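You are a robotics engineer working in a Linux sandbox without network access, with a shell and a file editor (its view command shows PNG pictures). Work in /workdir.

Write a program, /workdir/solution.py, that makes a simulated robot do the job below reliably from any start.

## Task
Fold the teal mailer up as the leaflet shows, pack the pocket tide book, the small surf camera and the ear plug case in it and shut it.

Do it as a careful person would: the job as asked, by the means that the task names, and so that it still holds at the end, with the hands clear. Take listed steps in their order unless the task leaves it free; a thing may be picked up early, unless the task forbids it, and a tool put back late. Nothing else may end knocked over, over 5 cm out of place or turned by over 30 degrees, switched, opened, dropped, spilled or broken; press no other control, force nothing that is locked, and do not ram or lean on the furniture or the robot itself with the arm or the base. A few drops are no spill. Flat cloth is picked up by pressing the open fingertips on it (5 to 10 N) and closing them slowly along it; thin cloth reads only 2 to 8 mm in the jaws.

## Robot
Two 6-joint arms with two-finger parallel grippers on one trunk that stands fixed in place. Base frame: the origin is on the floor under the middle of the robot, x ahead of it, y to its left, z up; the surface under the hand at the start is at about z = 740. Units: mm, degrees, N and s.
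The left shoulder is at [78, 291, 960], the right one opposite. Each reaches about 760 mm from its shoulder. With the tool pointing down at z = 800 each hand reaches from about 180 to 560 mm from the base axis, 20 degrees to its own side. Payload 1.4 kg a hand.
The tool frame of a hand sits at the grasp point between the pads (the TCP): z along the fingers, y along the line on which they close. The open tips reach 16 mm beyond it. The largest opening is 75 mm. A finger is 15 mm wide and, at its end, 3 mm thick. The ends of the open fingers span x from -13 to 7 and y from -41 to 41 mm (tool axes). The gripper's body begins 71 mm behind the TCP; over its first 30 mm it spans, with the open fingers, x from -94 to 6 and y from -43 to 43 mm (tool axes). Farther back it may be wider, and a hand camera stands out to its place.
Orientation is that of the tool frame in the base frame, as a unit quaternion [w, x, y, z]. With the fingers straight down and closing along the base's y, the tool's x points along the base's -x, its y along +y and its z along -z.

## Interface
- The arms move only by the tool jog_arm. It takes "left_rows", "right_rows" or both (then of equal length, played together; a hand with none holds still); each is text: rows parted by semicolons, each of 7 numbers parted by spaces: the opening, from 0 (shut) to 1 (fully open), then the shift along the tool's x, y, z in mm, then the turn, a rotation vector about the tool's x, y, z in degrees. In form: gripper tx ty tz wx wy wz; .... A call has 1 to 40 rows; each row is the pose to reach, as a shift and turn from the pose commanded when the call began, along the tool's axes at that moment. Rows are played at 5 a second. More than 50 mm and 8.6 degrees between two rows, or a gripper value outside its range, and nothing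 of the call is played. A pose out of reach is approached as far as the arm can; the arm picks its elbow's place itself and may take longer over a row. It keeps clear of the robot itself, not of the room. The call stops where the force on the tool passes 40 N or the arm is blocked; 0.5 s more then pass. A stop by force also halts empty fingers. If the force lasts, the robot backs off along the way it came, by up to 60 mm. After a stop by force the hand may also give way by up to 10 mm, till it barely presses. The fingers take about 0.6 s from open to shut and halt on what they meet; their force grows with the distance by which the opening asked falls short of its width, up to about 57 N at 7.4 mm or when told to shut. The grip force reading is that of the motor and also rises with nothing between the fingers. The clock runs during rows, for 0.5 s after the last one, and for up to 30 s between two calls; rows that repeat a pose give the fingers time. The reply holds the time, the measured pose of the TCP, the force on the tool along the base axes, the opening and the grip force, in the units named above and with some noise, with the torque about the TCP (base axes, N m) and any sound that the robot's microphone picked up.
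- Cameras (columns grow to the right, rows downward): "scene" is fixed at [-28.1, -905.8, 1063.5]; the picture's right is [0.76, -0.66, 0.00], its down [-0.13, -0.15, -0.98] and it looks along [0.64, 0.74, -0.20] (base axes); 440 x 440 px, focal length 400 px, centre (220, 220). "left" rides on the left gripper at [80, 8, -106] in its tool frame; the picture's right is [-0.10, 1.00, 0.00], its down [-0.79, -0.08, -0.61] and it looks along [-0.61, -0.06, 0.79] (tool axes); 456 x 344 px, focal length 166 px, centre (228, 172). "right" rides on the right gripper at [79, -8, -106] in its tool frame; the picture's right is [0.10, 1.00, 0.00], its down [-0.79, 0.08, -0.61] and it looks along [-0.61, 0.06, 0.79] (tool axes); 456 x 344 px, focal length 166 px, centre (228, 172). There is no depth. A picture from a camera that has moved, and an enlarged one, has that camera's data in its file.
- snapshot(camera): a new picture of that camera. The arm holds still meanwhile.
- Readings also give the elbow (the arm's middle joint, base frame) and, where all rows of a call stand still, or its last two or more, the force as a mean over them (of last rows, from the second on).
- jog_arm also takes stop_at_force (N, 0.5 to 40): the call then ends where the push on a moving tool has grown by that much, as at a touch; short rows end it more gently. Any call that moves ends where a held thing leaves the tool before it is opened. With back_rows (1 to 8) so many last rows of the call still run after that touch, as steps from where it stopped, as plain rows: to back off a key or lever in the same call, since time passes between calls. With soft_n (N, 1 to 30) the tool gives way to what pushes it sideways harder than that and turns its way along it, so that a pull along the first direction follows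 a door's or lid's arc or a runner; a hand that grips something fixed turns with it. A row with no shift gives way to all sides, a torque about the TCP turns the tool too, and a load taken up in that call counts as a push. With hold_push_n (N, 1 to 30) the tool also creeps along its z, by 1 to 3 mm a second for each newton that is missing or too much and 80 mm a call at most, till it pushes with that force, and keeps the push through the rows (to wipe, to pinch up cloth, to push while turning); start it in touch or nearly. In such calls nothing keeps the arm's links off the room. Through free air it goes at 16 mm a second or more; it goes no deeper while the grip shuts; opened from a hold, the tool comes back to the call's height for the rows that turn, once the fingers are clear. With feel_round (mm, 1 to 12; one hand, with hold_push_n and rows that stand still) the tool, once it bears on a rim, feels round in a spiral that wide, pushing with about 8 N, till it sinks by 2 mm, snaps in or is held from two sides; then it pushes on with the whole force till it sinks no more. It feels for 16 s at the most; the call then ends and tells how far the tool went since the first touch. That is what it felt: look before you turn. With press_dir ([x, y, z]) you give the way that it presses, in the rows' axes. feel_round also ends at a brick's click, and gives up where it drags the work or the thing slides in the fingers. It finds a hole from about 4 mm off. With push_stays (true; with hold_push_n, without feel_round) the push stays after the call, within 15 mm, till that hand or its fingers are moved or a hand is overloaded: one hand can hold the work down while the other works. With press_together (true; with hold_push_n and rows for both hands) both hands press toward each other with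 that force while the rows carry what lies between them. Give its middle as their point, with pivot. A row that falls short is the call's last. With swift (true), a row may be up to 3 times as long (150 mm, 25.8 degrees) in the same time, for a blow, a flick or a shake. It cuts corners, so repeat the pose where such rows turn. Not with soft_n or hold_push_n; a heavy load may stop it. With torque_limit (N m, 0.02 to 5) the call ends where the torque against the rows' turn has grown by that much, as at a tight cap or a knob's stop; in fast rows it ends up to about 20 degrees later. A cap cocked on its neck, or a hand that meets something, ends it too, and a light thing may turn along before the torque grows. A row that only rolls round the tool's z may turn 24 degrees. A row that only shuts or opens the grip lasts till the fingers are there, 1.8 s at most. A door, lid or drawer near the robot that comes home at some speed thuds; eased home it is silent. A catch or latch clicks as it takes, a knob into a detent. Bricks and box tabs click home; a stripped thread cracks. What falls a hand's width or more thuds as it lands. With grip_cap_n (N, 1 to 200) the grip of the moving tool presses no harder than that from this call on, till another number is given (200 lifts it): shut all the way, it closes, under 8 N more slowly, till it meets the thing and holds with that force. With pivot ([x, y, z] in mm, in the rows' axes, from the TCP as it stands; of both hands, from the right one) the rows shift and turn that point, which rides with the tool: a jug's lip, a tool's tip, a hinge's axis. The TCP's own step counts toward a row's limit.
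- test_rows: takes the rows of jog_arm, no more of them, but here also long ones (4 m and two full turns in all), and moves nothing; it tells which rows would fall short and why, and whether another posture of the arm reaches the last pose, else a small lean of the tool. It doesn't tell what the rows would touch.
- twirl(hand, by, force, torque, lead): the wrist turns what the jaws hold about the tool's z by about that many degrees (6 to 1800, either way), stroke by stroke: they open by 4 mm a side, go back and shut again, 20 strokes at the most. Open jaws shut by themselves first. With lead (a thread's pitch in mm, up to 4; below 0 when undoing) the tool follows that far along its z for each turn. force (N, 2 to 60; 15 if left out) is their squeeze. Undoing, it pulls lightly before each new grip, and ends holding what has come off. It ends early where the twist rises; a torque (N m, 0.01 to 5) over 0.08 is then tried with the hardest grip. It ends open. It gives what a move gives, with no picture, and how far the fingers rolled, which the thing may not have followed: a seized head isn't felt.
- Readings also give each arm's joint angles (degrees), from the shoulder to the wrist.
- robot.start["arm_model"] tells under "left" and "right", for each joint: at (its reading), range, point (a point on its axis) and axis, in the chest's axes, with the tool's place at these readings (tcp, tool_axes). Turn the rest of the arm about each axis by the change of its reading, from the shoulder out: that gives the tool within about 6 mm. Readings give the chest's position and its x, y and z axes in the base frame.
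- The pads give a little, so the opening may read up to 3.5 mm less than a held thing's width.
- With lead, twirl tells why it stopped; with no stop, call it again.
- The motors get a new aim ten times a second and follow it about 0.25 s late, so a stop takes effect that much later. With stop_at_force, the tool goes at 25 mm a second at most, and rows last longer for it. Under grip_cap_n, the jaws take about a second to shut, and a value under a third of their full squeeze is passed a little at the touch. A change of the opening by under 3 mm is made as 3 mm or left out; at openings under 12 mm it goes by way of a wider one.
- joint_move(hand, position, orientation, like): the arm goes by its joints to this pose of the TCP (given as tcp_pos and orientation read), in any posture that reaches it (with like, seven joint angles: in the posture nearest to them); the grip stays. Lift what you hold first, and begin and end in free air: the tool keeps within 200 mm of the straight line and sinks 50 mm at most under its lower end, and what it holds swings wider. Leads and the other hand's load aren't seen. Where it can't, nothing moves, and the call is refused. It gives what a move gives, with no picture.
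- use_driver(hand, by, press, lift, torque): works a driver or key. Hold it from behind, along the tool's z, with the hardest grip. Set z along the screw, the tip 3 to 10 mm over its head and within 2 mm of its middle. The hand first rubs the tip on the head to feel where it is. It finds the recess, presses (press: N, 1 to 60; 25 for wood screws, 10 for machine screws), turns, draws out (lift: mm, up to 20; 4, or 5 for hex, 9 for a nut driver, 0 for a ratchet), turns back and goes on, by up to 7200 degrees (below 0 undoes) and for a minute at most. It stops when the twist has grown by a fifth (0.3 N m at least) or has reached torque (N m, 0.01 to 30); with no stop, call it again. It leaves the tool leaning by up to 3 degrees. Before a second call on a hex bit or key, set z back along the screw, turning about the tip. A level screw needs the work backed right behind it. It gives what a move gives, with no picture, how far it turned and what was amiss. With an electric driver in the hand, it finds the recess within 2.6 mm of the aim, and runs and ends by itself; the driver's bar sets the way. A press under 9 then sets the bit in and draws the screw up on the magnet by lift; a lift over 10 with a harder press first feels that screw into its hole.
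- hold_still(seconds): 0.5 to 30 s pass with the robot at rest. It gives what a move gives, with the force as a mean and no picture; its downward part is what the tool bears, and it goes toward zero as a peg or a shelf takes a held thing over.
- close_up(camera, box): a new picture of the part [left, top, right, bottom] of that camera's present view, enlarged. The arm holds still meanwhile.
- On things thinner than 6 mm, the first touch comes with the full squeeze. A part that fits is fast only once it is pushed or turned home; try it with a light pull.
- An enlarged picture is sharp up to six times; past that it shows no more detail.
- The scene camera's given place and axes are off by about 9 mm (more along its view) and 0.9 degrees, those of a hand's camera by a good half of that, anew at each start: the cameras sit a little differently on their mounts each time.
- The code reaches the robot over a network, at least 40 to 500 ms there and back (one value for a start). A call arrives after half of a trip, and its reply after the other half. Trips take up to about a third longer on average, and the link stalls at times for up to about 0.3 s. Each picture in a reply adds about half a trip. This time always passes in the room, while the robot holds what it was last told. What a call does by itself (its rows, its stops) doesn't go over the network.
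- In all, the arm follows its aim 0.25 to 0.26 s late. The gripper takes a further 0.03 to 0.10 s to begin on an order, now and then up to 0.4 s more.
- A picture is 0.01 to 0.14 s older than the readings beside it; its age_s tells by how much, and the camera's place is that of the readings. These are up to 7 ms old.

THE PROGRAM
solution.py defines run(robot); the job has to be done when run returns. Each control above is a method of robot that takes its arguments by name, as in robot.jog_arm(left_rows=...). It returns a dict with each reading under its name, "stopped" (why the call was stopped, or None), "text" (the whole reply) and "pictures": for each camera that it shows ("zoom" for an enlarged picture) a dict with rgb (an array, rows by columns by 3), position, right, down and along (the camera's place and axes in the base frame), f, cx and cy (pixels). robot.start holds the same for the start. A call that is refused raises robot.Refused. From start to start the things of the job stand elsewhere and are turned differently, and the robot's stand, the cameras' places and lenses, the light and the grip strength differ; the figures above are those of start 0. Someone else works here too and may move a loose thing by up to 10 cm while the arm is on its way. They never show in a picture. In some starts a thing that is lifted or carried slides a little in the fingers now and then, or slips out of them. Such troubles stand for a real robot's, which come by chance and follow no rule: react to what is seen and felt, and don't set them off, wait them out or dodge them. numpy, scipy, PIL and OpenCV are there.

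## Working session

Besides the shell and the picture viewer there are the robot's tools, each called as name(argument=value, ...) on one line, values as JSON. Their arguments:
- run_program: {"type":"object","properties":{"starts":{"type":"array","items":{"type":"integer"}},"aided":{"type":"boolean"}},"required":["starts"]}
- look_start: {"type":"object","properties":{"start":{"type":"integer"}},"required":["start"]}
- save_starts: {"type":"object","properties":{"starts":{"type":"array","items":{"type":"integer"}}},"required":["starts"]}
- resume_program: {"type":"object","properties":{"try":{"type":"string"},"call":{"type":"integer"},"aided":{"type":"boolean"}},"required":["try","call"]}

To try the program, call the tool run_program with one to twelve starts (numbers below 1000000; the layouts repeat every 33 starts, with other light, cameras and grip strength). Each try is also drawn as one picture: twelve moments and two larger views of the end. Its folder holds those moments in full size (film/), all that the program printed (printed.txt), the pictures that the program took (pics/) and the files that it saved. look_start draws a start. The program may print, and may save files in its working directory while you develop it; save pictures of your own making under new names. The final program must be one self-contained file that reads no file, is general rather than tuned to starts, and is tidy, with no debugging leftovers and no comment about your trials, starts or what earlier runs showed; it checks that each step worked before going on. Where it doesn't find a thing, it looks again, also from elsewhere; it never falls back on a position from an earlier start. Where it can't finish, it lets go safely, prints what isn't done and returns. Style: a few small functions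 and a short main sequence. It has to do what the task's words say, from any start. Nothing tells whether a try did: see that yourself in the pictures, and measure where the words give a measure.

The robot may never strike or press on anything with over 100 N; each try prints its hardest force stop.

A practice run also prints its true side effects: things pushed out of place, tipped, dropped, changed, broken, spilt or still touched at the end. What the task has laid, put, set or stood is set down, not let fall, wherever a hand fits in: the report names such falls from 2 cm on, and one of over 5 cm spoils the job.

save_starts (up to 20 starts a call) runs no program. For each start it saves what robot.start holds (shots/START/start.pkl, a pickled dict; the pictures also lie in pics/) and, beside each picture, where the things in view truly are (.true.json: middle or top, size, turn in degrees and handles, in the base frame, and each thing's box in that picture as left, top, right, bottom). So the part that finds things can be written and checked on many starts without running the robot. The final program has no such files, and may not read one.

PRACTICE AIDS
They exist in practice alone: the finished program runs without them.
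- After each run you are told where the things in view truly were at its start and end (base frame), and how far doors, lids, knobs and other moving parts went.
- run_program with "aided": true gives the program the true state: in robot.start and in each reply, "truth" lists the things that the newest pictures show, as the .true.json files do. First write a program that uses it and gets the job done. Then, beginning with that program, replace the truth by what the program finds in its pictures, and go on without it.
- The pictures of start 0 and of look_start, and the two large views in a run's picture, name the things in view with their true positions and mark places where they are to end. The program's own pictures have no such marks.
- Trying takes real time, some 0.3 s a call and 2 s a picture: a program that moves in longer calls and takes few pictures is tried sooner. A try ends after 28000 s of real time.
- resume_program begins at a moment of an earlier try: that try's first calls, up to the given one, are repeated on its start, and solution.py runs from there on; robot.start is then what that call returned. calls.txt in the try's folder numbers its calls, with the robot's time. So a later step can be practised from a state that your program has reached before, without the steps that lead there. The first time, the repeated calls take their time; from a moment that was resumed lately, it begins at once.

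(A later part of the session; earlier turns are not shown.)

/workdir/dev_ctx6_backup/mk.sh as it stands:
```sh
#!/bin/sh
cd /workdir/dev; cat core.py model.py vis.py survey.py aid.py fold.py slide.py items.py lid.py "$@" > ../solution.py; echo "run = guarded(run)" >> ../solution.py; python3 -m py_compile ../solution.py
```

```bash
cd /workdir/dev; ls; wc -l *.py; cat mk.sh
```

```text
aid.py
aid0.py
an1.py
an2.py
an3.py
cal.pkl
core.py
e1.py
e10.py
e11.py
e12.py
e13.py
e14.py
e15.py
e16.py
e17.py
e18.py
e19.py
e2.py
e20.py
e21.py
e22.py
e23.py
e24.py
e25.py
e26.py
e27.py
e28.py
e3.py
e4.py
e5.py
e6.py
e7.py
e8.py
e9.py
ed.py
edges.json
fit0.py
fold.py
items.py
lg.sh
lib0.py
lid.py
main.py
mk.sh
model.py
off.py
ov.py
p1.py
p2.py
p3.py
p4.py
rs.sh
sheet.py
slide.py
sm.py
smoke.py
survey.py
t1.py
t10.py
t11.py
t12.py
t12b.py
t12c.py
t13.py
t14.py
t14b.py
t14c.py
t15.py
t16.py
t17.py
t18.py
t19.py
t2.py
t20.py
t21.py
t22.py
t23.py
t3.py
t4.py
t5.py
t6.py
t7.py
t8.py
t9.py
u.py
vis.py
x1.py
x2.py
   146 aid.py
    13 aid0.py
    24 an1.py
    18 an2.py
    29 an3.py
   269 core.py
    29 e1.py
    13 e10.py
    36 e11.py
    23 e12.py
    20 e13.py
    27 e14.py
    29 e15.py
    37 e16.py
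    13 e17.py
    17 e18.py
    35 e19.py
    18 e2.py
    13 e20.py
    24 e21.py
    18 e22.py
    19 e23.py
    21 e24.py
    11 e25.py
    20 e26.py
    10 e27.py
     4 e28.py
    16 e3.py
    36 e4.py
    23 e5.py
    29 e6.py
    20 e7.py
    24 e8.py
    32 e9.py
     8 ed.py
    71 fit0.py
   222 fold.py
   118 items.py
    74 lib0.py
    88 lid.py
   265 main.py
    89 model.py
    76 off.py
    29 ov.py
    71 p1.py
    39 p2.py
    75 p3.py
   136 p4.py
    13 sheet.py
    70 slide.py
    29 sm.py
    39 smoke.py
    81 survey.py
    12 t1.py
    18 t10.py
    25 t11.py
    16 t12.py
    18 t12b.py
    12 t12c.py
    27 t13.py
    17 t14.py
    23 t14b.py
    10 t14c.py
     8 t15.py
     6 t16.py
    16 t17.py
    13 t18.py
    19 t19.py
    16 t2.py
     6 t20.py
    19 t21.py
    11 t22.py
    10 t23.py
    18 t3.py
    10 t4.py
    11 t5.py
    25 t6.py
     8 t7.py
    15 t8.py
    15 t9.py
    14 u.py
   247 vis.py
     8 x1.py
    11 x2.py
  3393 total
#!/bin/sh
# mk.sh "python statements that set CONFIG" [extra file]
cd /workdir/dev; cat core.py model.py vis.py survey.py aid.py fold.py slide.py items.py lid.py main.py $2 > ../solution.py; printf '%s\nrun = guarded(run)\n' "CONFIG.update($1)" >> ../solution.py; python3 -m py_compile ../solution.py
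```

```bash
cd /workdir/dev; cat core.py model.py
```

```text
import re

import numpy as np
import cv2
from scipy.optimize import least_squares
from scipy.spatial.transform import Rotation

TABLE = 740.0
X, Y, Z = np.eye(3)
FLIP = np.diag([-1.0, 1.0, -1.0])
TIP = np.array([2.0, 0.0, 16.0])                      # middle of the fingers' ends, tool frame
LOW = np.array([-148, -88, 2, -88, 2, -118.0])
HIGH = np.array([173, 118, 175, 88, 178, 118.0])
STIFFNESS = np.array([80, 80, 80, 10, 10, 10.0])      # N m / rad
FRICTION = np.array([0.27, 0.95, 0.55, 0.45, 0.6, 0.45])  # degrees by which a moving joint trails
HULL = np.array([(0, 0, 0)] + [(x, y, z) for x in (-96, 4) for y in (-43, 43) for z in (-87, -180)]
                + [(100, y, z) for y in (-25, 25) for z in (-105, -150)])  # corners of the hand and its camera


class Trouble(Exception):
    """A step did not work."""


# ---------------------------------------------------------------- geometry

def vec(*values):
    return np.array(values, float)


def unit(v):
    return v / np.linalg.norm(v)


def turn(rotvec):
    """Rotation matrix of a rotation vector in degrees."""
    return cv2.Rodrigues(np.radians(np.asarray(rotvec, float)))[0]


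def turn_of(R):
    return np.degrees(Rotation.from_matrix(R).as_rotvec())


def pose(R=np.eye(3), p=(0, 0, 0)):
    T = np.eye(4)
    T[:3, :3], T[:3, 3] = R, p
    return T


def small(x):
    """Pose of a shift and a rotation vector."""
    return pose(turn(x[3:6]), x[:3])


def inv(T):
    return pose(T[:3, :3].T, -T[:3, :3].T @ T[:3, 3])


def apply(T, points):
    return np.asarray(points, float) @ T[:3, :3].T + T[:3, 3]


def yaw_of(T):
    return np.degrees(np.arctan2(T[1, 0], T[0, 0]))


def wrap(degrees):
    return (degrees + 180) % 360 - 180


def on_table(x, y, yaw):
    return pose(turn(yaw * Z), (x, y, TABLE))


def forward(side, q):
    """Pose of the fingers' ends, and the joints' points and axes."""
    R, p = np.eye(3), vec(60, 300 * side, 960)
    points, axes = [], []
    for axis, angle, link in zip((-side * Z, Y, Y, Y, side * X, side * Z), q - vec(0, 0, 90, 90, 90, 0),
                                 ((20, 0, 0), (0, 0, 264), (245, 0, 60), (0, 0, -74), (0, 0, 0), (-44, 0, -166.3))):
        points.append(p)
        axes.append(R @ axis)
        R = R @ turn(axis * angle)
        p = p + R @ link
    return pose(R @ FLIP, p + R @ FLIP @ TIP), np.array(points), np.array(axes)


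def inverse(side, T):
    """Joint angles for a pose of the fingers' ends; NaN where it is too far."""
    w = apply(T, -TIP - (44, 0, 166.3)) - (60, 300 * side, 960)
    swing = np.arctan2(w[1], w[0])
    pitch, tilt, roll = Rotation.from_matrix(turn(-np.degrees(swing) * Z) @ T[:3, :3] @ FLIP).as_euler("YXZ")
    r, z = np.hypot(w[0], w[1]) - 20 + 74 * np.sin(pitch), w[2] + 74 * np.cos(pitch)
    span, upper, fore = np.hypot(r, z), 264, np.hypot(245, 60)
    if not 100 < span < upper + fore:
        return np.full(6, np.nan)
    shoulder = np.arctan2(r, z) - np.arccos((upper ** 2 + span ** 2 - fore ** 2) / (2 * upper * span))
    elbow = np.pi - np.arccos((upper ** 2 + fore ** 2 - span ** 2) / (2 * upper * fore)) + np.arctan2(60, 245)
    return np.degrees([-side * swing, shoulder, elbow, pitch - shoulder - elbow + np.pi,
                       side * tilt + np.pi / 2, side * roll])


def between(A, B, share):
    R = A[:3, :3] @ turn(share * turn_of(A[:3, :3].T @ B[:3, :3]))
    return pose(R, A[:3, 3] + share * (B[:3, 3] - A[:3, 3]))


# ---------------------------------------------------------------- arms

class Arm:
    """One arm, moved in true coordinates: its calibration, friction and give are allowed for."""

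    def __init__(self, robot, name):
        self.robot, self.name, self.side = robot, name, 1 if name == "left" else -1
        self.errors = np.zeros(18)          # joint offsets, base shift and turn, camera turn, hand shift
        self.stated = self.lens = None      # the camera's pose in the frame of the fingers' ends, as told and as found
        self.read(robot.start)
        self.sent = self.sensed
        self.aim, self.opening = self.at, self.width
        self.force, self.drag = np.zeros(3), np.zeros(6)
        self.carrying = False
        self.bearing = np.zeros(3)          # where on the hand the force acts

    def read(self, reply):
        w, x, y, z = reply[self.name + "_orientation"]
        self.sensed = pose(Rotation.from_quat([x, y, z, w]).as_matrix(), reply[self.name + "_tcp_pos"]) @ pose(p=TIP)
        self.q = inverse(self.side, self.sensed)
        self.width = reply[self.name + "_grip_width"]

    def true_pose(self, q, errors):
        return self.mount(errors) @ forward(self.side, q + errors[:6])[0] @ pose(p=errors[15:])

    def mount(self, errors):
        foot = pose(p=(60, 300 * self.side, 900))
        return foot @ small(errors[6:12]) @ inv(foot)

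    @property
    def at(self):
        return self.true_pose(self.q, self.errors)

    def camera(self, q):
        return self.true_pose(q, self.errors) @ pose(turn(self.errors[12:15])) @ self.lens

    def joints(self, T):
        return inverse(self.side, inv(self.mount(self.errors)) @ T @ pose(p=-self.errors[15:])) - self.errors[:6]

    def reaches(self, T, elbow=32):
        q, hull = self.joints(T), apply(T, HULL)
        on_body = (hull[:, 0] < 185) & (hull[:, 2] < 860) & (np.abs(hull[:, 1]) < 470)
        return bool(np.all((q > LOW + 5) & (q < HIGH - 5)) and q[2] > elbow and not on_body.any())

    def within(self, T):
        """The pose, tilted about the fingers' ends as far as the arm needs to get there."""
        across = unit(np.cross(Z, T[:3, 3] - (60, 300 * self.side, 0)))
        for angle in sorted(range(-40, 41, 2), key=abs):
            for axis in (T[:3, 1], across):
                tilted = pose(turn(angle * axis) @ T[:3, :3], T[:3, 3])
                if self.reaches(tilted):
                    return tilted
        raise Trouble(f"the {self.name} hand cannot reach {T[:3, 3].round()}")

    def command(self, T, force, before):
        """The pose to command so that the fingers' ends come to T and push with this force."""
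        q = self.joints(T)
        if np.isnan(q).any():
            raise Trouble(f"the {self.name} hand cannot reach {T[:3, 3].round()}")
        self.drag = np.clip(self.drag + np.nan_to_num(q - self.joints(before)) / 0.25, -1, 1)
        tool, points, axes = forward(self.side, q)
        torque = np.cross(axes, apply(tool, self.bearing) - points) @ force / 1000
        return forward(self.side, q + np.degrees(torque / STIFFNESS) + FRICTION * self.drag)[0]

    def plan(self, way, speed):
        """Commanded poses and openings, row by row, along way points (pose, opening, force)."""
        rows = []
        for point in way:
            T, opening, force = (tuple(point) + (None, None))[:3] if isinstance(point, tuple) else (point, None, None)
            opening = self.opening if opening is None else opening
            force = np.zeros(3) if force is None else np.asarray(force, float)
            T, A, F, before = self.within(T), self.aim, self.force, self.aim
            travel = np.linalg.norm(T[:3, 3] - A[:3, 3] + (force - F) * (2, 2, 1.2))
            twist = np.linalg.norm(turn_of(A[:3, :3].T @ T[:3, :3]))
            count = int(np.ceil(max(travel / (speed / 5), twist / (speed / 12), (twist + 1.4 * np.linalg.norm(force - F)) / 5, 1)))
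            for k in range(1, count + 1):
                step = between(A, T, k / count)
                rows.append((self.command(step, F + (force - F) * k / count, before), opening))
                before = step
            self.aim, self.opening, self.force = T, opening, force
        return rows

    def text(self, rows):
        back = inv(self.sent @ pose(p=-TIP))
        steps = [(back @ T @ pose(p=-TIP), opening) for T, opening in rows]
        return "; ".join(" ".join(f"{v:.3f}" for v in (min(opening / 75, 1), *T[:3, 3], *turn_of(T[:3, :3])))
                         for T, opening in steps)

    def move(self, *way, speed=120, rest=1, **options):
        return play({self: self.plan(way, speed)}, rest, **options)

    def follow(self, *way, speed=60, limit=3):
        """Push along way points (pose, opening, force) one by one, adding the force that the hand's lag calls for."""
        extra = np.zeros(3)
        for T, opening, force in way:
            self.move((T, opening, force + extra), speed=speed)
            _, points, axes = forward(self.side, self.q)
            levers = np.cross(axes, self.sensed[:3, 3] - points)
            extra = extra + 0.6 * np.linalg.solve(levers.T / STIFFNESS @ levers / 1000, (self.aim - self.at)[:3, 3])
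            extra *= limit / max(np.linalg.norm(extra), limit)

    def jump(self, T, settle=1.2):
        """Go by the joints, through free air; this also puts the commanded pose beyond doubt."""
        self.force, self.drag = np.zeros(3), np.zeros(6)
        T = self.within(T)
        q = self.joints(T)
        sent = forward(self.side, q)[0]
        x, y, z, w = Rotation.from_matrix(sent[:3, :3]).as_quat()
        reply = self.robot.joint_move(hand=self.name, position=apply(sent, -TIP).tolist(), orientation=[w, x, y, z],
                                      like=np.insert(q, 2, 0).tolist())
        self.sent, self.aim = sent, T
        self.wait(settle)
        if reply["stopped"]:
            self.give_up_aim()
            raise Trouble(reply["stopped"])

    def wait(self, seconds):
        reply = self.robot.hold_still(seconds=seconds)
        self.read(reply)
        watch(reply, [self])

    def give_up_aim(self):
        """After a stop, the robot's commanded pose is the measured one."""
        self.sent, self.aim, self.force = self.sensed, self.at, np.zeros(3)


def play(plans, rest=1, may_stop=False, **options):
    """Play the planned rows of one or both arms together; a stop is trouble unless it is allowed for."""
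    count = max(len(rows) for rows in plans.values()) + rest
    plans = {arm: rows + rows[-1:] * (count - len(rows)) for arm, rows in plans.items()}
    first = next(iter(plans))
    for _ in range(20):
        reply = first.robot.jog_arm(**{arm.name + "_rows": arm.text(rows[:40]) for arm, rows in plans.items()}, **options)
        for arm in (first, first.other):
            arm.read(reply)
        stop = reply["stopped"] or ""
        if "left the tool" in stop and not first.carrying:      # the card sprang out of the jaws: go on from there
            done = int(re.search(r"row (\d+)", stop)[1]) - 1
            for arm, rows in plans.items():
                arm.sent = arm.sensed
                plans[arm] = [(between(arm.sent, rows[done][0], share), rows[done][1]) for share in (0.35, 0.7)] + rows[done:]
        elif stop or "out of reach" in reply["text"]:
            for arm in (first, first.other):
                arm.give_up_aim()
            if may_stop:
                watch(reply, list(plans))
                return reply
            raise Trouble(stop or re.search(r"\w+ hand out of reach.*", reply["text"])[0]) from watch(reply, list(plans))
        else:
            for arm, rows in plans.items():
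                arm.sent, plans[arm] = rows[:40][-1][0], rows[40:]
        watch(reply, list(plans))
        if not plans[first]:
            return reply
    raise Trouble("a move was stopped again and again")


def both_arms(robot):
    left, right = Arm(robot, "left"), Arm(robot, "right")
    left.other, right.other = right, left
    return left, right


# ---------------------------------------------------------------- the mailer

BOARD = 2.8


def box(x0, x1, y0, y1):
    return [(x0, y0), (x1, y0), (x1, y1), (x0, y1)]


def panels():
    """Each panel's parent, a point on its crease, the way it extends from there, and its outline.

    The mailer's frame lies under the middle of its floor: x to its right, y toward the lid."""
    tuck = [(75, 221.7), (75, 258), (72, 269), (65, 276), (55, 279)]
    table = {"floor": (None, (0, 0), X, box(-90.7, 90.7, -54, 54)),
             "front": ("floor", (0, -54), -Y, box(-87.4, 87.4, -117, -54)),
             "back": ("floor", (0, 54), Y, box(-87.4, 87.4, 54, 117)),
             "lid": ("back", (0, 117), Y, box(-80.5, 80.5, 117, 221.7)),
             "tuck": ("lid", (0, 221.7), Y, tuck + [(-x, y) for x, y in tuck[::-1]])}
    ear = vec((87.4, 57.5), (133, 57.5), (136, 60), (136, 100), (111, 113.5), (87.4, 115))
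    wing = vec((80, 118), (92, 121), (105, 130), (118, 144), (131, 163), (131, 196), (80, 213))
    inner = vec((160.5, -51), (222.5, -49), (222.5, 49), (160.5, 51))
    for s in (1, -1):
        for name, parent, crease, shape in (("front ear", "front", 87.4, ear * (1, -1)), ("back ear", "back", 87.4, ear),
                                            ("wing", "lid", 79.6, wing), ("outer", "floor", 90.7, box(90.7, 153.8, -56, 56)),
                                            ("top", ("outer", s), 153.8, box(153.8, 160.5, -52, 52)),
                                            ("inner", ("top", s), 160.5, inner)):
            table[name, s] = (parent, (s * crease, 0), s * X, np.asarray(shape) * (s, 1))
    return {name: (parent, vec(*at, BOARD / 2), way, np.c_[shape, np.full(len(shape), BOARD / 2)])
            for name, (parent, at, way, shape) in table.items()}


PANELS = panels()
CREASES = [name for name in PANELS if name != "floor"]


class Mailer:
    """Where the mailer lies and how far each crease is folded."""

    def __init__(self, x, y, yaw):
        self.state = {"x": x, "y": y, "yaw": yaw, **{name: 0.0 for name in CREASES}}

    def __getitem__(self, name):
        return self.state[name]

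    def but(self, changes):
        other = Mailer(0, 0, 0)
        other.state = {**self.state, **changes}
        return other

    @property
    def frame(self):
        return on_table(self["x"], self["y"], self["yaw"])

    def poses(self):
        """For each panel, the pose that takes its points on the flat blank to where they are now."""
        poses = {"floor": self.frame}
        for name in CREASES:
            parent, at, way, _ = PANELS[name]
            R = turn(self[name] * vec(way[1], -way[0], 0))
            poses[name] = poses[parent] @ pose(R, at - R @ at)
        return poses

    def shapes(self):
        return {name: apply(T, PANELS[name][3]) for name, T in self.poses().items()}


def rim_points(step=6):
    """Points along the edges of all panels: their panel, place, and the way out of the panel."""
    owners, points, outs = [], [], []
    for index, (_, _, _, shape) in enumerate(PANELS.values()):
        for a, b in zip(shape, np.roll(shape, -1, 0)):
            count, out = int(np.linalg.norm(b - a) / step), unit(np.cross(b - a, Z))
            for k in range(count):
                owners.append(index)
                points.append(a + (b - a) * (k + 0.5) / count)
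                outs.append(out * np.sign(out @ (a - shape.mean(0))))
    return np.array(owners), np.array(points), np.array(outs)


RIM_OWNER, RIM, RIM_OUT = rim_points()


def rim(mailer, points=RIM):
    """Where these points, one for each of the rim's, are on the folded mailer."""
    T = np.array(list(mailer.poses().values()))[RIM_OWNER]
    return np.einsum("nij,...nj->...ni", T[:, :3, :3], points) + T[:, :3, 3]
```

```bash
cd /workdir/dev; cat fold.py main.py
```

```text
# ---------------------------------------------------------------- folding

class Station:
    """A frame under the middle of the mailer's floor, with its axes about those of the robot."""

    def __init__(self, mailer):
        self.frame = mailer.frame @ pose(turn(-90 * round(mailer["yaw"] / 90) * Z))

    def hand(self, arm, at, lean=0, pitch=0, roll=0, yaw=0):
        return self.frame @ pose(turn(yaw * Z) @ slanted(arm.side, lean, pitch, roll), at)

    def way(self, direction):
        return self.frame[:3, :3] @ direction


def raised(T, height):
    return pose(p=height * Z) @ T


def ray(side, angle):
    """The direction of a flap that lay out to this side and is folded up by the angle."""
    return vec(0, side * np.cos(np.radians(angle)), np.sin(np.radians(angle)))


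def press(arm, T, force, opening=0):
    """Come down on the board or the table, gently, and push on it."""
    arm.move((raised(T, 10), opening), rest=0)
    play({arm: arm.plan([(T, opening, -2 * Z)], 18) + arm.plan([(T, opening, force * Z), (T, opening, force)], 40)})
    note('  touch', arm.name, force[2], '%.1f' % (apply(arm.at, [(x, y * (opening / 2 + 2), 0) for x in (-5, 4.5) for y in (1, -1)])[:, 2].min() - TABLE))


def touch(arm, T, force, opening=0, above=60):
    arm.jump(raised(T, above))
    press(arm, T, force, opening)


def lift(arm, height=70):
    arm.move(raised(arm.aim, 10), raised(arm.aim, height), speed=100, rest=0)


def get_under(arm, station, x, edge, opening=30):
    """Push the outer finger against a flat flap's edge, and twist its corner in under it."""
    arm.bearing, push = vec(0, arm.side * opening / 2, 0), station.way(-7.5 * arm.side * Y)

    def pad(y, z, lean=12, pitch=-4, yaw=-6):
        return station.hand(arm, (x, arm.side * y, z), lean, pitch, 0, arm.side * yaw) @ pose(p=-arm.bearing)

    touch(arm, pad(edge + 9, 1), -5 * Z, opening, 40)
    felt = apply(arm.at, arm.bearing)[2] - TABLE
    arm.move((pad(edge, felt - 4), opening, push - 3 * Z), speed=30)
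    arm.move(*[(pad(edge, felt - 2, *slant), opening, push + 2 * Z) for slant in ((), (22, 27, 0), (45, 28, 15))], speed=55)
    arm.move((pad(edge - 15, felt + 6, 48, 10, 5), opening, Z), speed=60)


def sweep(arm, station, x, crease, path, opening=0, lean=50, speed=80):
    """Take the outer finger's end along (angle, radius, force) about a crease."""
    arm.bearing = vec(0, arm.side * opening / 2, 0)
    arm.move(*[(station.hand(arm, (x, arm.side * crease, BOARD / 2) + radius * ray(arm.side, angle), lean) @ pose(p=-arm.bearing),
                opening, station.way(force * ray(arm.side, angle + 90))) for angle, radius, force in path], speed=speed)


def backed(T, distance):
    return T @ pose(p=-distance * Z)


def hold_floor(arm, station, force=14):
    """Press on the floor between the standing walls."""
    T = station.hand(arm, (-10, arm.side * 12, 4), 16, 25)
    arm.jump(station.hand(arm, (-70, arm.side * 190, 150), 22, 25))
    arm.move((raised(T, 100), 0), (raised(T, 40), 0), speed=160, rest=0)
    press(arm, T, -force * Z)


def fold_back(arm, holder, station, angle):
    """Raise the lid and with it the back wall, and bend that far enough past square that it stays up."""
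    touch(holder, station.hand(holder, (0, -25, 4), 58), vec(0, 1, -15))
    if angle < 12:
        get_under(arm, station, 0, 279)
        sweep(arm, station, 0, 54, [(a, 205, 1.5) for a in range(10, 51, 5)], 30)
        sweep(arm, station, 0, 54, [(35, 207, 0), (20, 210, 0), (12, 250, 0)], 30)
    else:
        arm.jump(station.hand(arm, (0, 310, 90), 50))
    sweep(arm, station, 0, 54, [(12, 250, 0), (12, 250, 0), (10, 200, 0)])
    sweep(arm, station, 0, 54, [(a, 200, 1.5) for a in range(20, 81, 10)] + [(80, 150, 2), (80, 100, 3), (85, 55, 4)]
          + [(a, 52, 5) for a in range(95, 166, 10)])
    arm.wait(10)
    sweep(arm, station, 0, 54, [(a, 52, 0) for a in (150, 120, 90, 60)] + [(45, 150, 0)])
    lift(holder)
    park(arm)


def fold_front(arm, holder, station, mailer):
    """Raise the front wall in the same way, while the other hand reaches over the lid to hold the floor."""
    def outer_finger(y, z):
        return station.hand(arm, (25, y, z), 50) @ pose(p=25 * Y)

    over = [station.hand(holder, (-110, 170, 255), 0, 25), station.hand(holder, (-110, -10, 255), 0, 25),
            station.hand(holder, (-90, -10, 120), 0, 20), station.hand(holder, (-40, 9, 64), -3, 20)]
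    holder.jump(over[0])
    holder.move((over[1], 0), speed=160)
    if mailer["front"] < 25:        # tip the mailer back by its lid, so that a finger gets under the wall
        arm.bearing = -25 * Y
        touch(arm, outer_finger(-142, 1), -3 * Z, 50, 40)
        top = vec(-30, 46, -28) + 223 * ray(1, mailer["back"] - 8)
        inside = station.hand(holder, top * (1, 0, 1), 0, 25)
        holder.move(inside, station.hand(holder, top - 50 * Y, 0, 25), rest=0)
        holder.move(station.hand(holder, top, 0, 25), speed=40, rest=2)
        angles(arm.robot, 'fr', 'ba')
        arm.move((outer_finger(-98, apply(arm.at, arm.bearing)[2] - TABLE), 50, station.way(Y)), speed=40)
        holder.move(station.hand(holder, top - 40 * Y, 0, 25), speed=40, rest=0)
        holder.move(inside, rest=0)
        arm.move((arm.aim, 50, station.way(2 * Y)))
    holder.move(*over[2:], speed=160)
    press(holder, station.hand(holder, (-40, 15, 4), -3, 20), vec(0, -2.5, -14))
    if mailer["front"] >= 25:
        arm.jump(station.hand(arm, (25, -170, 70), 50))
        sweep(arm, station, 25, 54, [(10, 100, 0), (15, 52, 0)], 30)
    sweep(arm, station, 25, 54, [(a, 50, 4.5) for a in range(20, 91, 10)], 30)
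    sweep(arm, station, 25, 54, [(a, 48, 5) for a in (100, 110, 120, 130, 145, 155, 165)], 30, 62, 35)
    arm.wait(10)
    sweep(arm, station, 25, 54, [(a, 50, 0) for a in (150, 120, 90, 60)] + [(45, 120, 0)], 30, 62)
    park(arm)
    holder.move(raised(holder.aim, 10), *over[::-1], speed=160)


def set_mailer(arm, mailer, goal):
    """Take the front wall between the jaws, set it upright and bring the mailer to the goal."""
    held = pose(turn((90 - 90 * arm.side) * Z) @ slanted(arm.side, 0, 10), (-25 * arm.side, -55, 38))
    grip = mailer.frame @ held
    arm.jump(raised(grip, 215) @ pose(turn(-12 * Y)))
    arm.move((raised(grip, 60), 50), speed=160, rest=0)
    arm.move((grip, 50), speed=80)
    arm.move((grip, 0), rest=3)
    arm.move(*[between(mailer.frame, goal, share) @ held for share in np.linspace(0, 1, 10)], rest=3)
    arm.move((arm.at, 30), rest=2)
    arm.move(raised(arm.aim, 70), pose(slanted(arm.side, 20, 20), apply(goal, (-150 * arm.side, -90, 170))), rest=0)


def fold_ear(arm, station, end, peak=150, dwell=8):
    """Push an ear of the front (end -1) or back (end 1) wall in, far enough past square that it stays."""
    def at(angle, force):
        c, s = np.cos(np.radians(angle)), np.sin(np.radians(angle))
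        along, push = vec(-end * s, arm.side * c, 0), vec(-end * c, -arm.side * s, 0)
        late = np.clip((angle - 95) / 60, 0, 1)
        slant = (60 - 10 * late, 10, 0, 45 * late * arm.side) if end > 0 else (60, np.clip(angle / 6, 0, 14))
        return station.hand(arm, vec(end * 54, arm.side * 87.4, np.interp(angle, (0, 90, 150), (21, 30, 24))) + 36 * along - 5 * push, *slant), 0, station.way(force * push)

    arm.bearing = np.zeros(3)
    start = station.hand(arm, (end * 54 + (42 if end > 0 else -30), arm.side * 128, 24), 60)
    arm.jump(raised(backed(start, 70), 30))
    arm.move((backed(start, 50), 0), start, rest=0)
    arm.move(*[at(angle, 1.5) for angle in range(-10, 91, 20)], speed=80)
    arm.move(*[at(angle, 2) for angle in np.linspace(100, peak, 6)], speed=80)
    arm.wait(dwell)
    arm.move(*[at(angle, 0) for angle in (140, 115, 90, 65)], backed(at(65, 0)[0], 60), speed=110, rest=0)


def release_floor(arm, station):
    lift(arm, 100)
    arm.move(station.hand(arm, (-70, arm.side * 190, 150), 22, 25), speed=200, rest=0)


def erect(arm, station, end):
    """Push the front (end -1) or back (end 1) wall upright from outside."""
    def at(x):
        return station.hand(arm, (end * x, arm.side * 72, 45), 60, -6 if end > 0 else 18)

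    start = at(115 if end > 0 else 88)
    arm.jump(raised(backed(start, 90), 20))
    arm.move((backed(start, 70), 0), start, rest=0)
    arm.move((at(56), 0, station.way(-1.5 * end * X)), speed=50, rest=15)
    arm.move(start, backed(start, 90), rest=0)


def raise_side(arm, station):
    """Fold an outer side wall up against the ears."""
    get_under(arm, station, 0, 222.5)
    sweep(arm, station, 0, 90.7, [(a, 118, 1.5) for a in range(15, 91, 5)], 30, 54)
    sweep(arm, station, 0, 90.7, [(a, 120, 0) for a in (70, 50, 35)] + [(25, 130, 0), (20, 175, 0)], 30, 54, 120)


def roll_wall(arm, station):
    """Push a raised side wall upright and fold its inner half over till it points into the box."""
    side = arm.side

    def pushing(centre, radius, angle, force, lean, pitch=25, opening=0, x=-8):
        at = vec(x, side * centre[0], centre[1]) + radius * ray(side, angle)
        T = station.hand(arm, at, lean, pitch) @ pose(p=side * opening / 2 * Y)
        return T, opening, station.way(force * ray(side, angle + 90))

    arm.bearing = np.zeros(3)
    arm.jump(pushing((90.7, 1.4), 190, 25, 0, 50, 10)[0])
    arm.move(pushing((90.7, 1.4), 170, 18, 0, 50, 8), pushing((90.7, 1.4), 110, 20, 0, 50, 8), rest=0)
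    arm.move(*[pushing((90.7, 1.4), 110, a, 1.5, 50, min(a / 2.5, 25)) for a in range(30, 91, 10)], speed=80)
    arm.bearing = vec(0, side * 15, 0)
    arm.move(*[pushing((90.7, 64.5), 46, a, 2.5, 50 - (a - 90) / 3, 25 + (a - 90) / 3, min(a - 80, 66), -8 + 0.6 * (a - 90))
               for a in range(100, 151, 10)], speed=60)
    arm.move(*[pushing((88, 66), 44, a, 3, 22, 45, 66, 28) for a in range(160, 181, 10)], speed=60)


def lock_wall(arm, station):
    """Close the jaws round a side wall, and press on its top with the palm till the tabs click into the floor."""
    def jaws(inner, opening, z, force, lean=0):
        T = station.hand(arm, (30, arm.side * inner, z), lean, 45) @ pose(p=arm.side * opening / 2 * Y)
        return T, opening, -force * Z

    arm.move(jaws(44, 62, 60, 3, 10), jaws(45, 54, 52, 3), speed=40)
    arm.move(jaws(47, 50, 40, 3), jaws(54, 42, 32, 3), speed=30)
    arm.move(jaws(63, 32, 28, 2), jaws(72, 21, 26, 1), speed=20)
    arm.bearing = vec(4, 0, -80)
    for _ in range(3):
        heard = arm.move(jaws(87.4, 0, 22, 0), speed=20, rest=5, grip_cap_n=200)["text"]
        heard += arm.move(jaws(87.4, 0, 22, 0), rest=2, grip_cap_n=7)["text"]
        heard += arm.move(jaws(87.4, 0, 15, 8), jaws(87.4, 0, 14, 23), speed=18, rest=4, may_stop=True)["text"]
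        arm.move(jaws(87.4, 0, 16, 2), speed=40)
        if "click" in heard:
            break
    else:
        raise Trouble("the tabs of a side wall did not click")
    arm.move((arm.at, 30), rest=3, grip_cap_n=200)
    arm.bearing = np.zeros(3)
    lift(arm, 80)
# ---------------------------------------------------------------- the job

class Job:
    """The arms and what is known of the things on the table."""

    def __init__(self, robot):
        self.robot, self.arms = robot, both_arms(robot)
        self.mailer, self.edge, self.wood, self.places = None, None, None, {}
        self.coming, self.height, self.tries = {}, 0, 0

    def expect(self, angles, height=0):
        """Note which creases the step at hand changes, and to what; give the frame to work in."""
        self.coming, self.height = angles, height
        return Station(self.mailer)

    def see(self):
        """Look at the mailer with both hands' cameras, and measure its place and the creases at hand."""
        views = []
        for arm in self.arms:
            park(arm.other)
            arm.jump(viewpoint(arm, self.mailer, self.height))
            views.append(look(arm, UPPER if self.coming or self.mailer["back"] > 45 else WHOLE))
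        park(self.arms[1])
        self.mailer = compare(self, views, fit_mailer(views, self.mailer, self.coming))
        return self.mailer

    def withdraw(self):
        """Set down what is carried, let go and bring both hands clear, whatever stops a single move."""
        for arm in self.arms:
            arm.give_up_aim()
            held, arm.carrying, arm.bearing = arm.carrying and arm.width > 30, False, np.zeros(3)
            if held:
                self.attempt(arm.move, raised(arm.at, TABLE + 5 - arm.at[2, 3]), speed=25, stop_at_force=12)
        for arm in 2 * sorted(self.arms, key=lambda arm: -arm.at[2, 2]):
            if arm.at[2, 3] < TABLE + 225:
                opening = min(arm.width + 14, 75) if arm.width > 1.5 else 0
                self.attempt(arm.move, (arm.at, opening), rest=3, grip_cap_n=200)
                for back, up in ((12, 0), (28, 40), (20, 60)):
                    self.attempt(arm.move, (raised(backed(arm.at, back), up), opening), speed=60, rest=0)
            self.attempt(park, arm)

    def attempt(self, action, *details, **options):
        """What an action gives, or None where it ran into trouble."""
        try:
            return action(*details, **options)
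        except (Trouble, self.robot.Refused) as trouble:
            note("TROUBLE", getattr(action, "__name__", ""), trouble)

    def achieve(self, what, step, *details):
        """Repeat a step, from a safe state, till it tells that it worked."""
        self.coming, self.height = {}, 0
        for self.tries in range(5):
            worked = self.attempt(step, self, *details)
            if worked:
                return note("OK", what, "t%.0f" % _LAST["t"])
            note("AGAIN", what)
            if worked is None:
                self.withdraw()
                if self.mailer:
                    self.attempt(self.see)
        raise Trouble(what)


def look_round(job):
    job.mailer, views = survey(job.arms)
    job.wood = wood_colour(views)
    job.edge = table_edge(views, job.wood)
    job.places = {name: spot(name, views, job.edge, job.wood) for name in SIZES}
    surveyed(job)
    return True


def find(job, name, packing=False):
    """The arm for a thing, and its grasp as seen from just above it (None where it cannot be had so)."""
    place = job.places[name]
    for _ in range(6):
        if place is None:
            place = spot(name, [view for arm in job.arms for view in overview(arm)], job.edge, job.wood)
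            if place is None:
                continue
        arm = job.arms[0 if place[1] > 40 else 1]
        T, width = grasp(arm, name, place, packing) if len(place) == 3 else (None, 0)
        if arm.width < 70:
            arm.move((arm.aim, 75), rest=3)
        above = gripping(arm, vec(*place[:2], TABLE + 15), np.degrees(np.arctan2(place[1] - 300 * arm.side, place[0] - 60)), 5)
        before, place = place, locate(name, hover(arm, above if T is None else T), place, job.wood)
        job.places[name] = place
        if place is not None and len(before) == 3 and np.linalg.norm(place[:2] - before[:2]) < 15:
            item_truth(job, name, place)
            return arm, *grasp(arm, name, place, packing)
    raise Trouble(f"the {name} was not found")


def waiting_place(job, arm, name):
    """A free place at the side, from which the thing can be packed later."""
    others = [place[:2] for other, place in job.places.items() if other != name and place is not None]
    x = max(job.edge + 90, 345)
    for place in [(x + ahead, aside) for aside in ((560, 650) if arm.side > 0 else (-340, -420)) for ahead in (0, 100)]:
        if all(np.linalg.norm(vec(*place) - other) > 92 for other in others):
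            return vec(*place, 90 if name == "camera" else 0)
    raise Trouble(f"there is no room for the {name}")


def set_aside(job, name, anyway=False):
    """Take a thing out of the space that folding needs."""
    if not anyway and job.places[name] is not None and not -315 < job.places[name][1] < 535:
        return True
    arm, T, width = find(job, name)
    if T is None:
        raise Trouble(f"the {name} is out of reach")
    goal, place = waiting_place(job, arm, name), job.places[name]
    hand = np.degrees(np.arctan2(T[1, 1], T[0, 1])) - 90
    job.places[name] = None
    take(arm, name, T, width)
    down = on_table(*goal[:2], (90 if width == 40 else 0) - hand) @ inv(on_table(*place[:2], 0)) @ T
    arm.move(raised(T, 30), raised(down, 30), speed=150)
    set_down(arm, down)
    job.places[name] = goal
    park(arm)
    return True


def bring_blank(job):
    """Slide the flat blank, stroke by stroke, to where it is folded, lid to the left."""
    ahead = max(job.edge - 248, 0)
    goal, turning = vec(400 + ahead, 80 - 0.6 * ahead, 0), vec(405 + ahead, 135 - ahead, 0)
    for _ in range(6):
        mailer = job.see()
        place = vec(mailer["x"], mailer["y"], wrap(mailer["yaw"]))
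        if np.all(np.abs(place - goal) < (18, 25, 8)):
            return True
        corners, places = stroke(job.arms, place, goal if abs(place[2]) < 30 else turning, job.edge)
        if corners is None:
            return np.all(np.abs(place - goal) < (40, 70, 20))
        note("stroke", place, places[-1])
        slide(job.arms, corners, places, job.edge)
        job.mailer = Mailer(*places[-1])
    return False


def raise_back(job):
    if job.mailer["back"] < 78:
        fold_back(*job.arms, job.expect({"back": 86}), job.mailer["back"])
        job.mailer = job.mailer.but({("back ear", 1): -15, ("back ear", -1): -15})
    return job.see()["back"] >= 78


def raise_front(job):
    if job.mailer["front"] < 76:
        fold_front(*job.arms[::-1], job.expect({"front": 84, "back": 86}), job.mailer)
    return job.see()["front"] >= 76


def face_front(job):
    """Turn the mailer so that its front wall faces the robot."""
    goal = Mailer(max(job.edge + 112, 432), 95, -90)
    job.expect({"front": 86, "back": 86})
    set_mailer(job.arms[0], job.mailer, goal.frame)
    job.mailer = job.mailer.but({name: goal[name] for name in ("x", "y", "yaw")})
    mailer = job.see()
    return np.linalg.norm((mailer.frame - goal.frame)[:2, 3]) < 30 and abs(wrap(mailer["yaw"] + 90)) < 8


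def fold_ears(job, arm):
    """Fold the two ears on the arm's side in, and set the walls upright again."""
    ears = [("front ear", -arm.side), ("back ear", -arm.side)]
    station = job.expect({**dict.fromkeys(ears, 90), "front": 84, "back": 88})
    hold_floor(arm.other, station)
    for end, ear in zip((-1, 1), ears):
        if job.mailer[ear] < 80:
            fold_ear(arm, station, end)
        erect(arm, station, end)
    park(arm)
    release_floor(arm.other, station)
    mailer = job.see()
    return min(mailer[ear] for ear in ears) >= 80 and min(mailer["front"], mailer["back"]) > 80


def raise_outer(job, arm):
    outer = ("outer", -arm.side)
    station = job.expect({outer: 33, "back": job.mailer["back"]})
    if job.mailer[outer] < 20:
        hold_floor(arm.other, station)
        raise_side(arm, station)
        park(arm)
        release_floor(arm.other, station)
    return job.see()[outer] >= 20


def roll_inner(job, arm):
    """Fold a side wall's inner half down over the ears, till its tabs hold it."""
    wall = [(part, -arm.side) for part in ("outer", "top", "inner")]
    station = job.expect({**dict.fromkeys(wall, 90), "back": 89})
    if job.mailer[wall[0]] < 84:
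        hold_floor(arm.other, station)
        roll_wall(arm, station)
        release_floor(arm.other, station)
        lock_wall(arm, station)
        job.mailer = job.mailer.but({"front": 89})
        if job.see()[wall[0]] < 84:
            return False
    job.mailer = job.mailer.but(dict.fromkeys(wall + [(ear, -arm.side) for ear in ("front ear", "back ear")], 90))
    return True


def pack(job, name):
    arm, T, width = find(job, name, packing=True)
    if T is None:
        set_aside(job, name, anyway=True)
        return False
    job.places[name] = None
    take(arm, name, T, width)
    stow(arm, Station(job.mailer), name)
    job.see()
    item_truth(job, name, None)
    return True


def fold_flaps(job, arm):
    """Fold the lid's wing on the arm's side, and the tuck flap if it is still straight."""
    wing = ("wing", -arm.side)
    station = job.expect({"lid": 0, "tuck": 40, wing: 95}, 130)
    hold_wall(arm.other, station)
    if job.mailer["tuck"] < 28:
        fold_tuck(arm, station)
    if job.mailer[wing] < 88:
        fold_wing(arm, station)
    park(arm)
    release_wall(arm.other)
    mailer = job.see()
    return mailer[wing] >= 88 and mailer["tuck"] >= 28


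def shut(job):
    shut_lid(job.arms[0], job.expect({"lid": 90, "tuck": 90}))
    return job.see()["lid"] > 85


def steps(job):
    left, right = job.arms
    yield "finding the mailer", look_round
    for name in sorted(SIZES, key=lambda name: 0 if job.places[name] is None else -abs(job.places[name][1])):
        yield f"setting the {name} aside", set_aside, name
    yield "placing the blank", bring_blank
    yield "raising the back wall", raise_back
    yield "raising the front wall", raise_front
    yield "turning the mailer", face_front
    for what, step, arms in (("ears", fold_ears, (left, right)), ("outer wall", raise_outer, (right, left)), ("inner wall", roll_inner, (left, right))):
        for arm in arms:
            yield f"folding the {arm.name} {what}", step, arm
    for name in SIZES:
        yield f"packing the {name}", pack, name
    for arm in (left, right):
        yield f"folding the lid's {arm.name} wing", fold_flaps, arm
    yield "shutting the lid", shut


def run(robot):
    job = Job(robot)
    try:
        for step in staged(job, steps(job)):
            job.achieve(*step)
    except Trouble as trouble:
        job.withdraw()
        print(f"Not done: {trouble}, and the steps after it.")
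```

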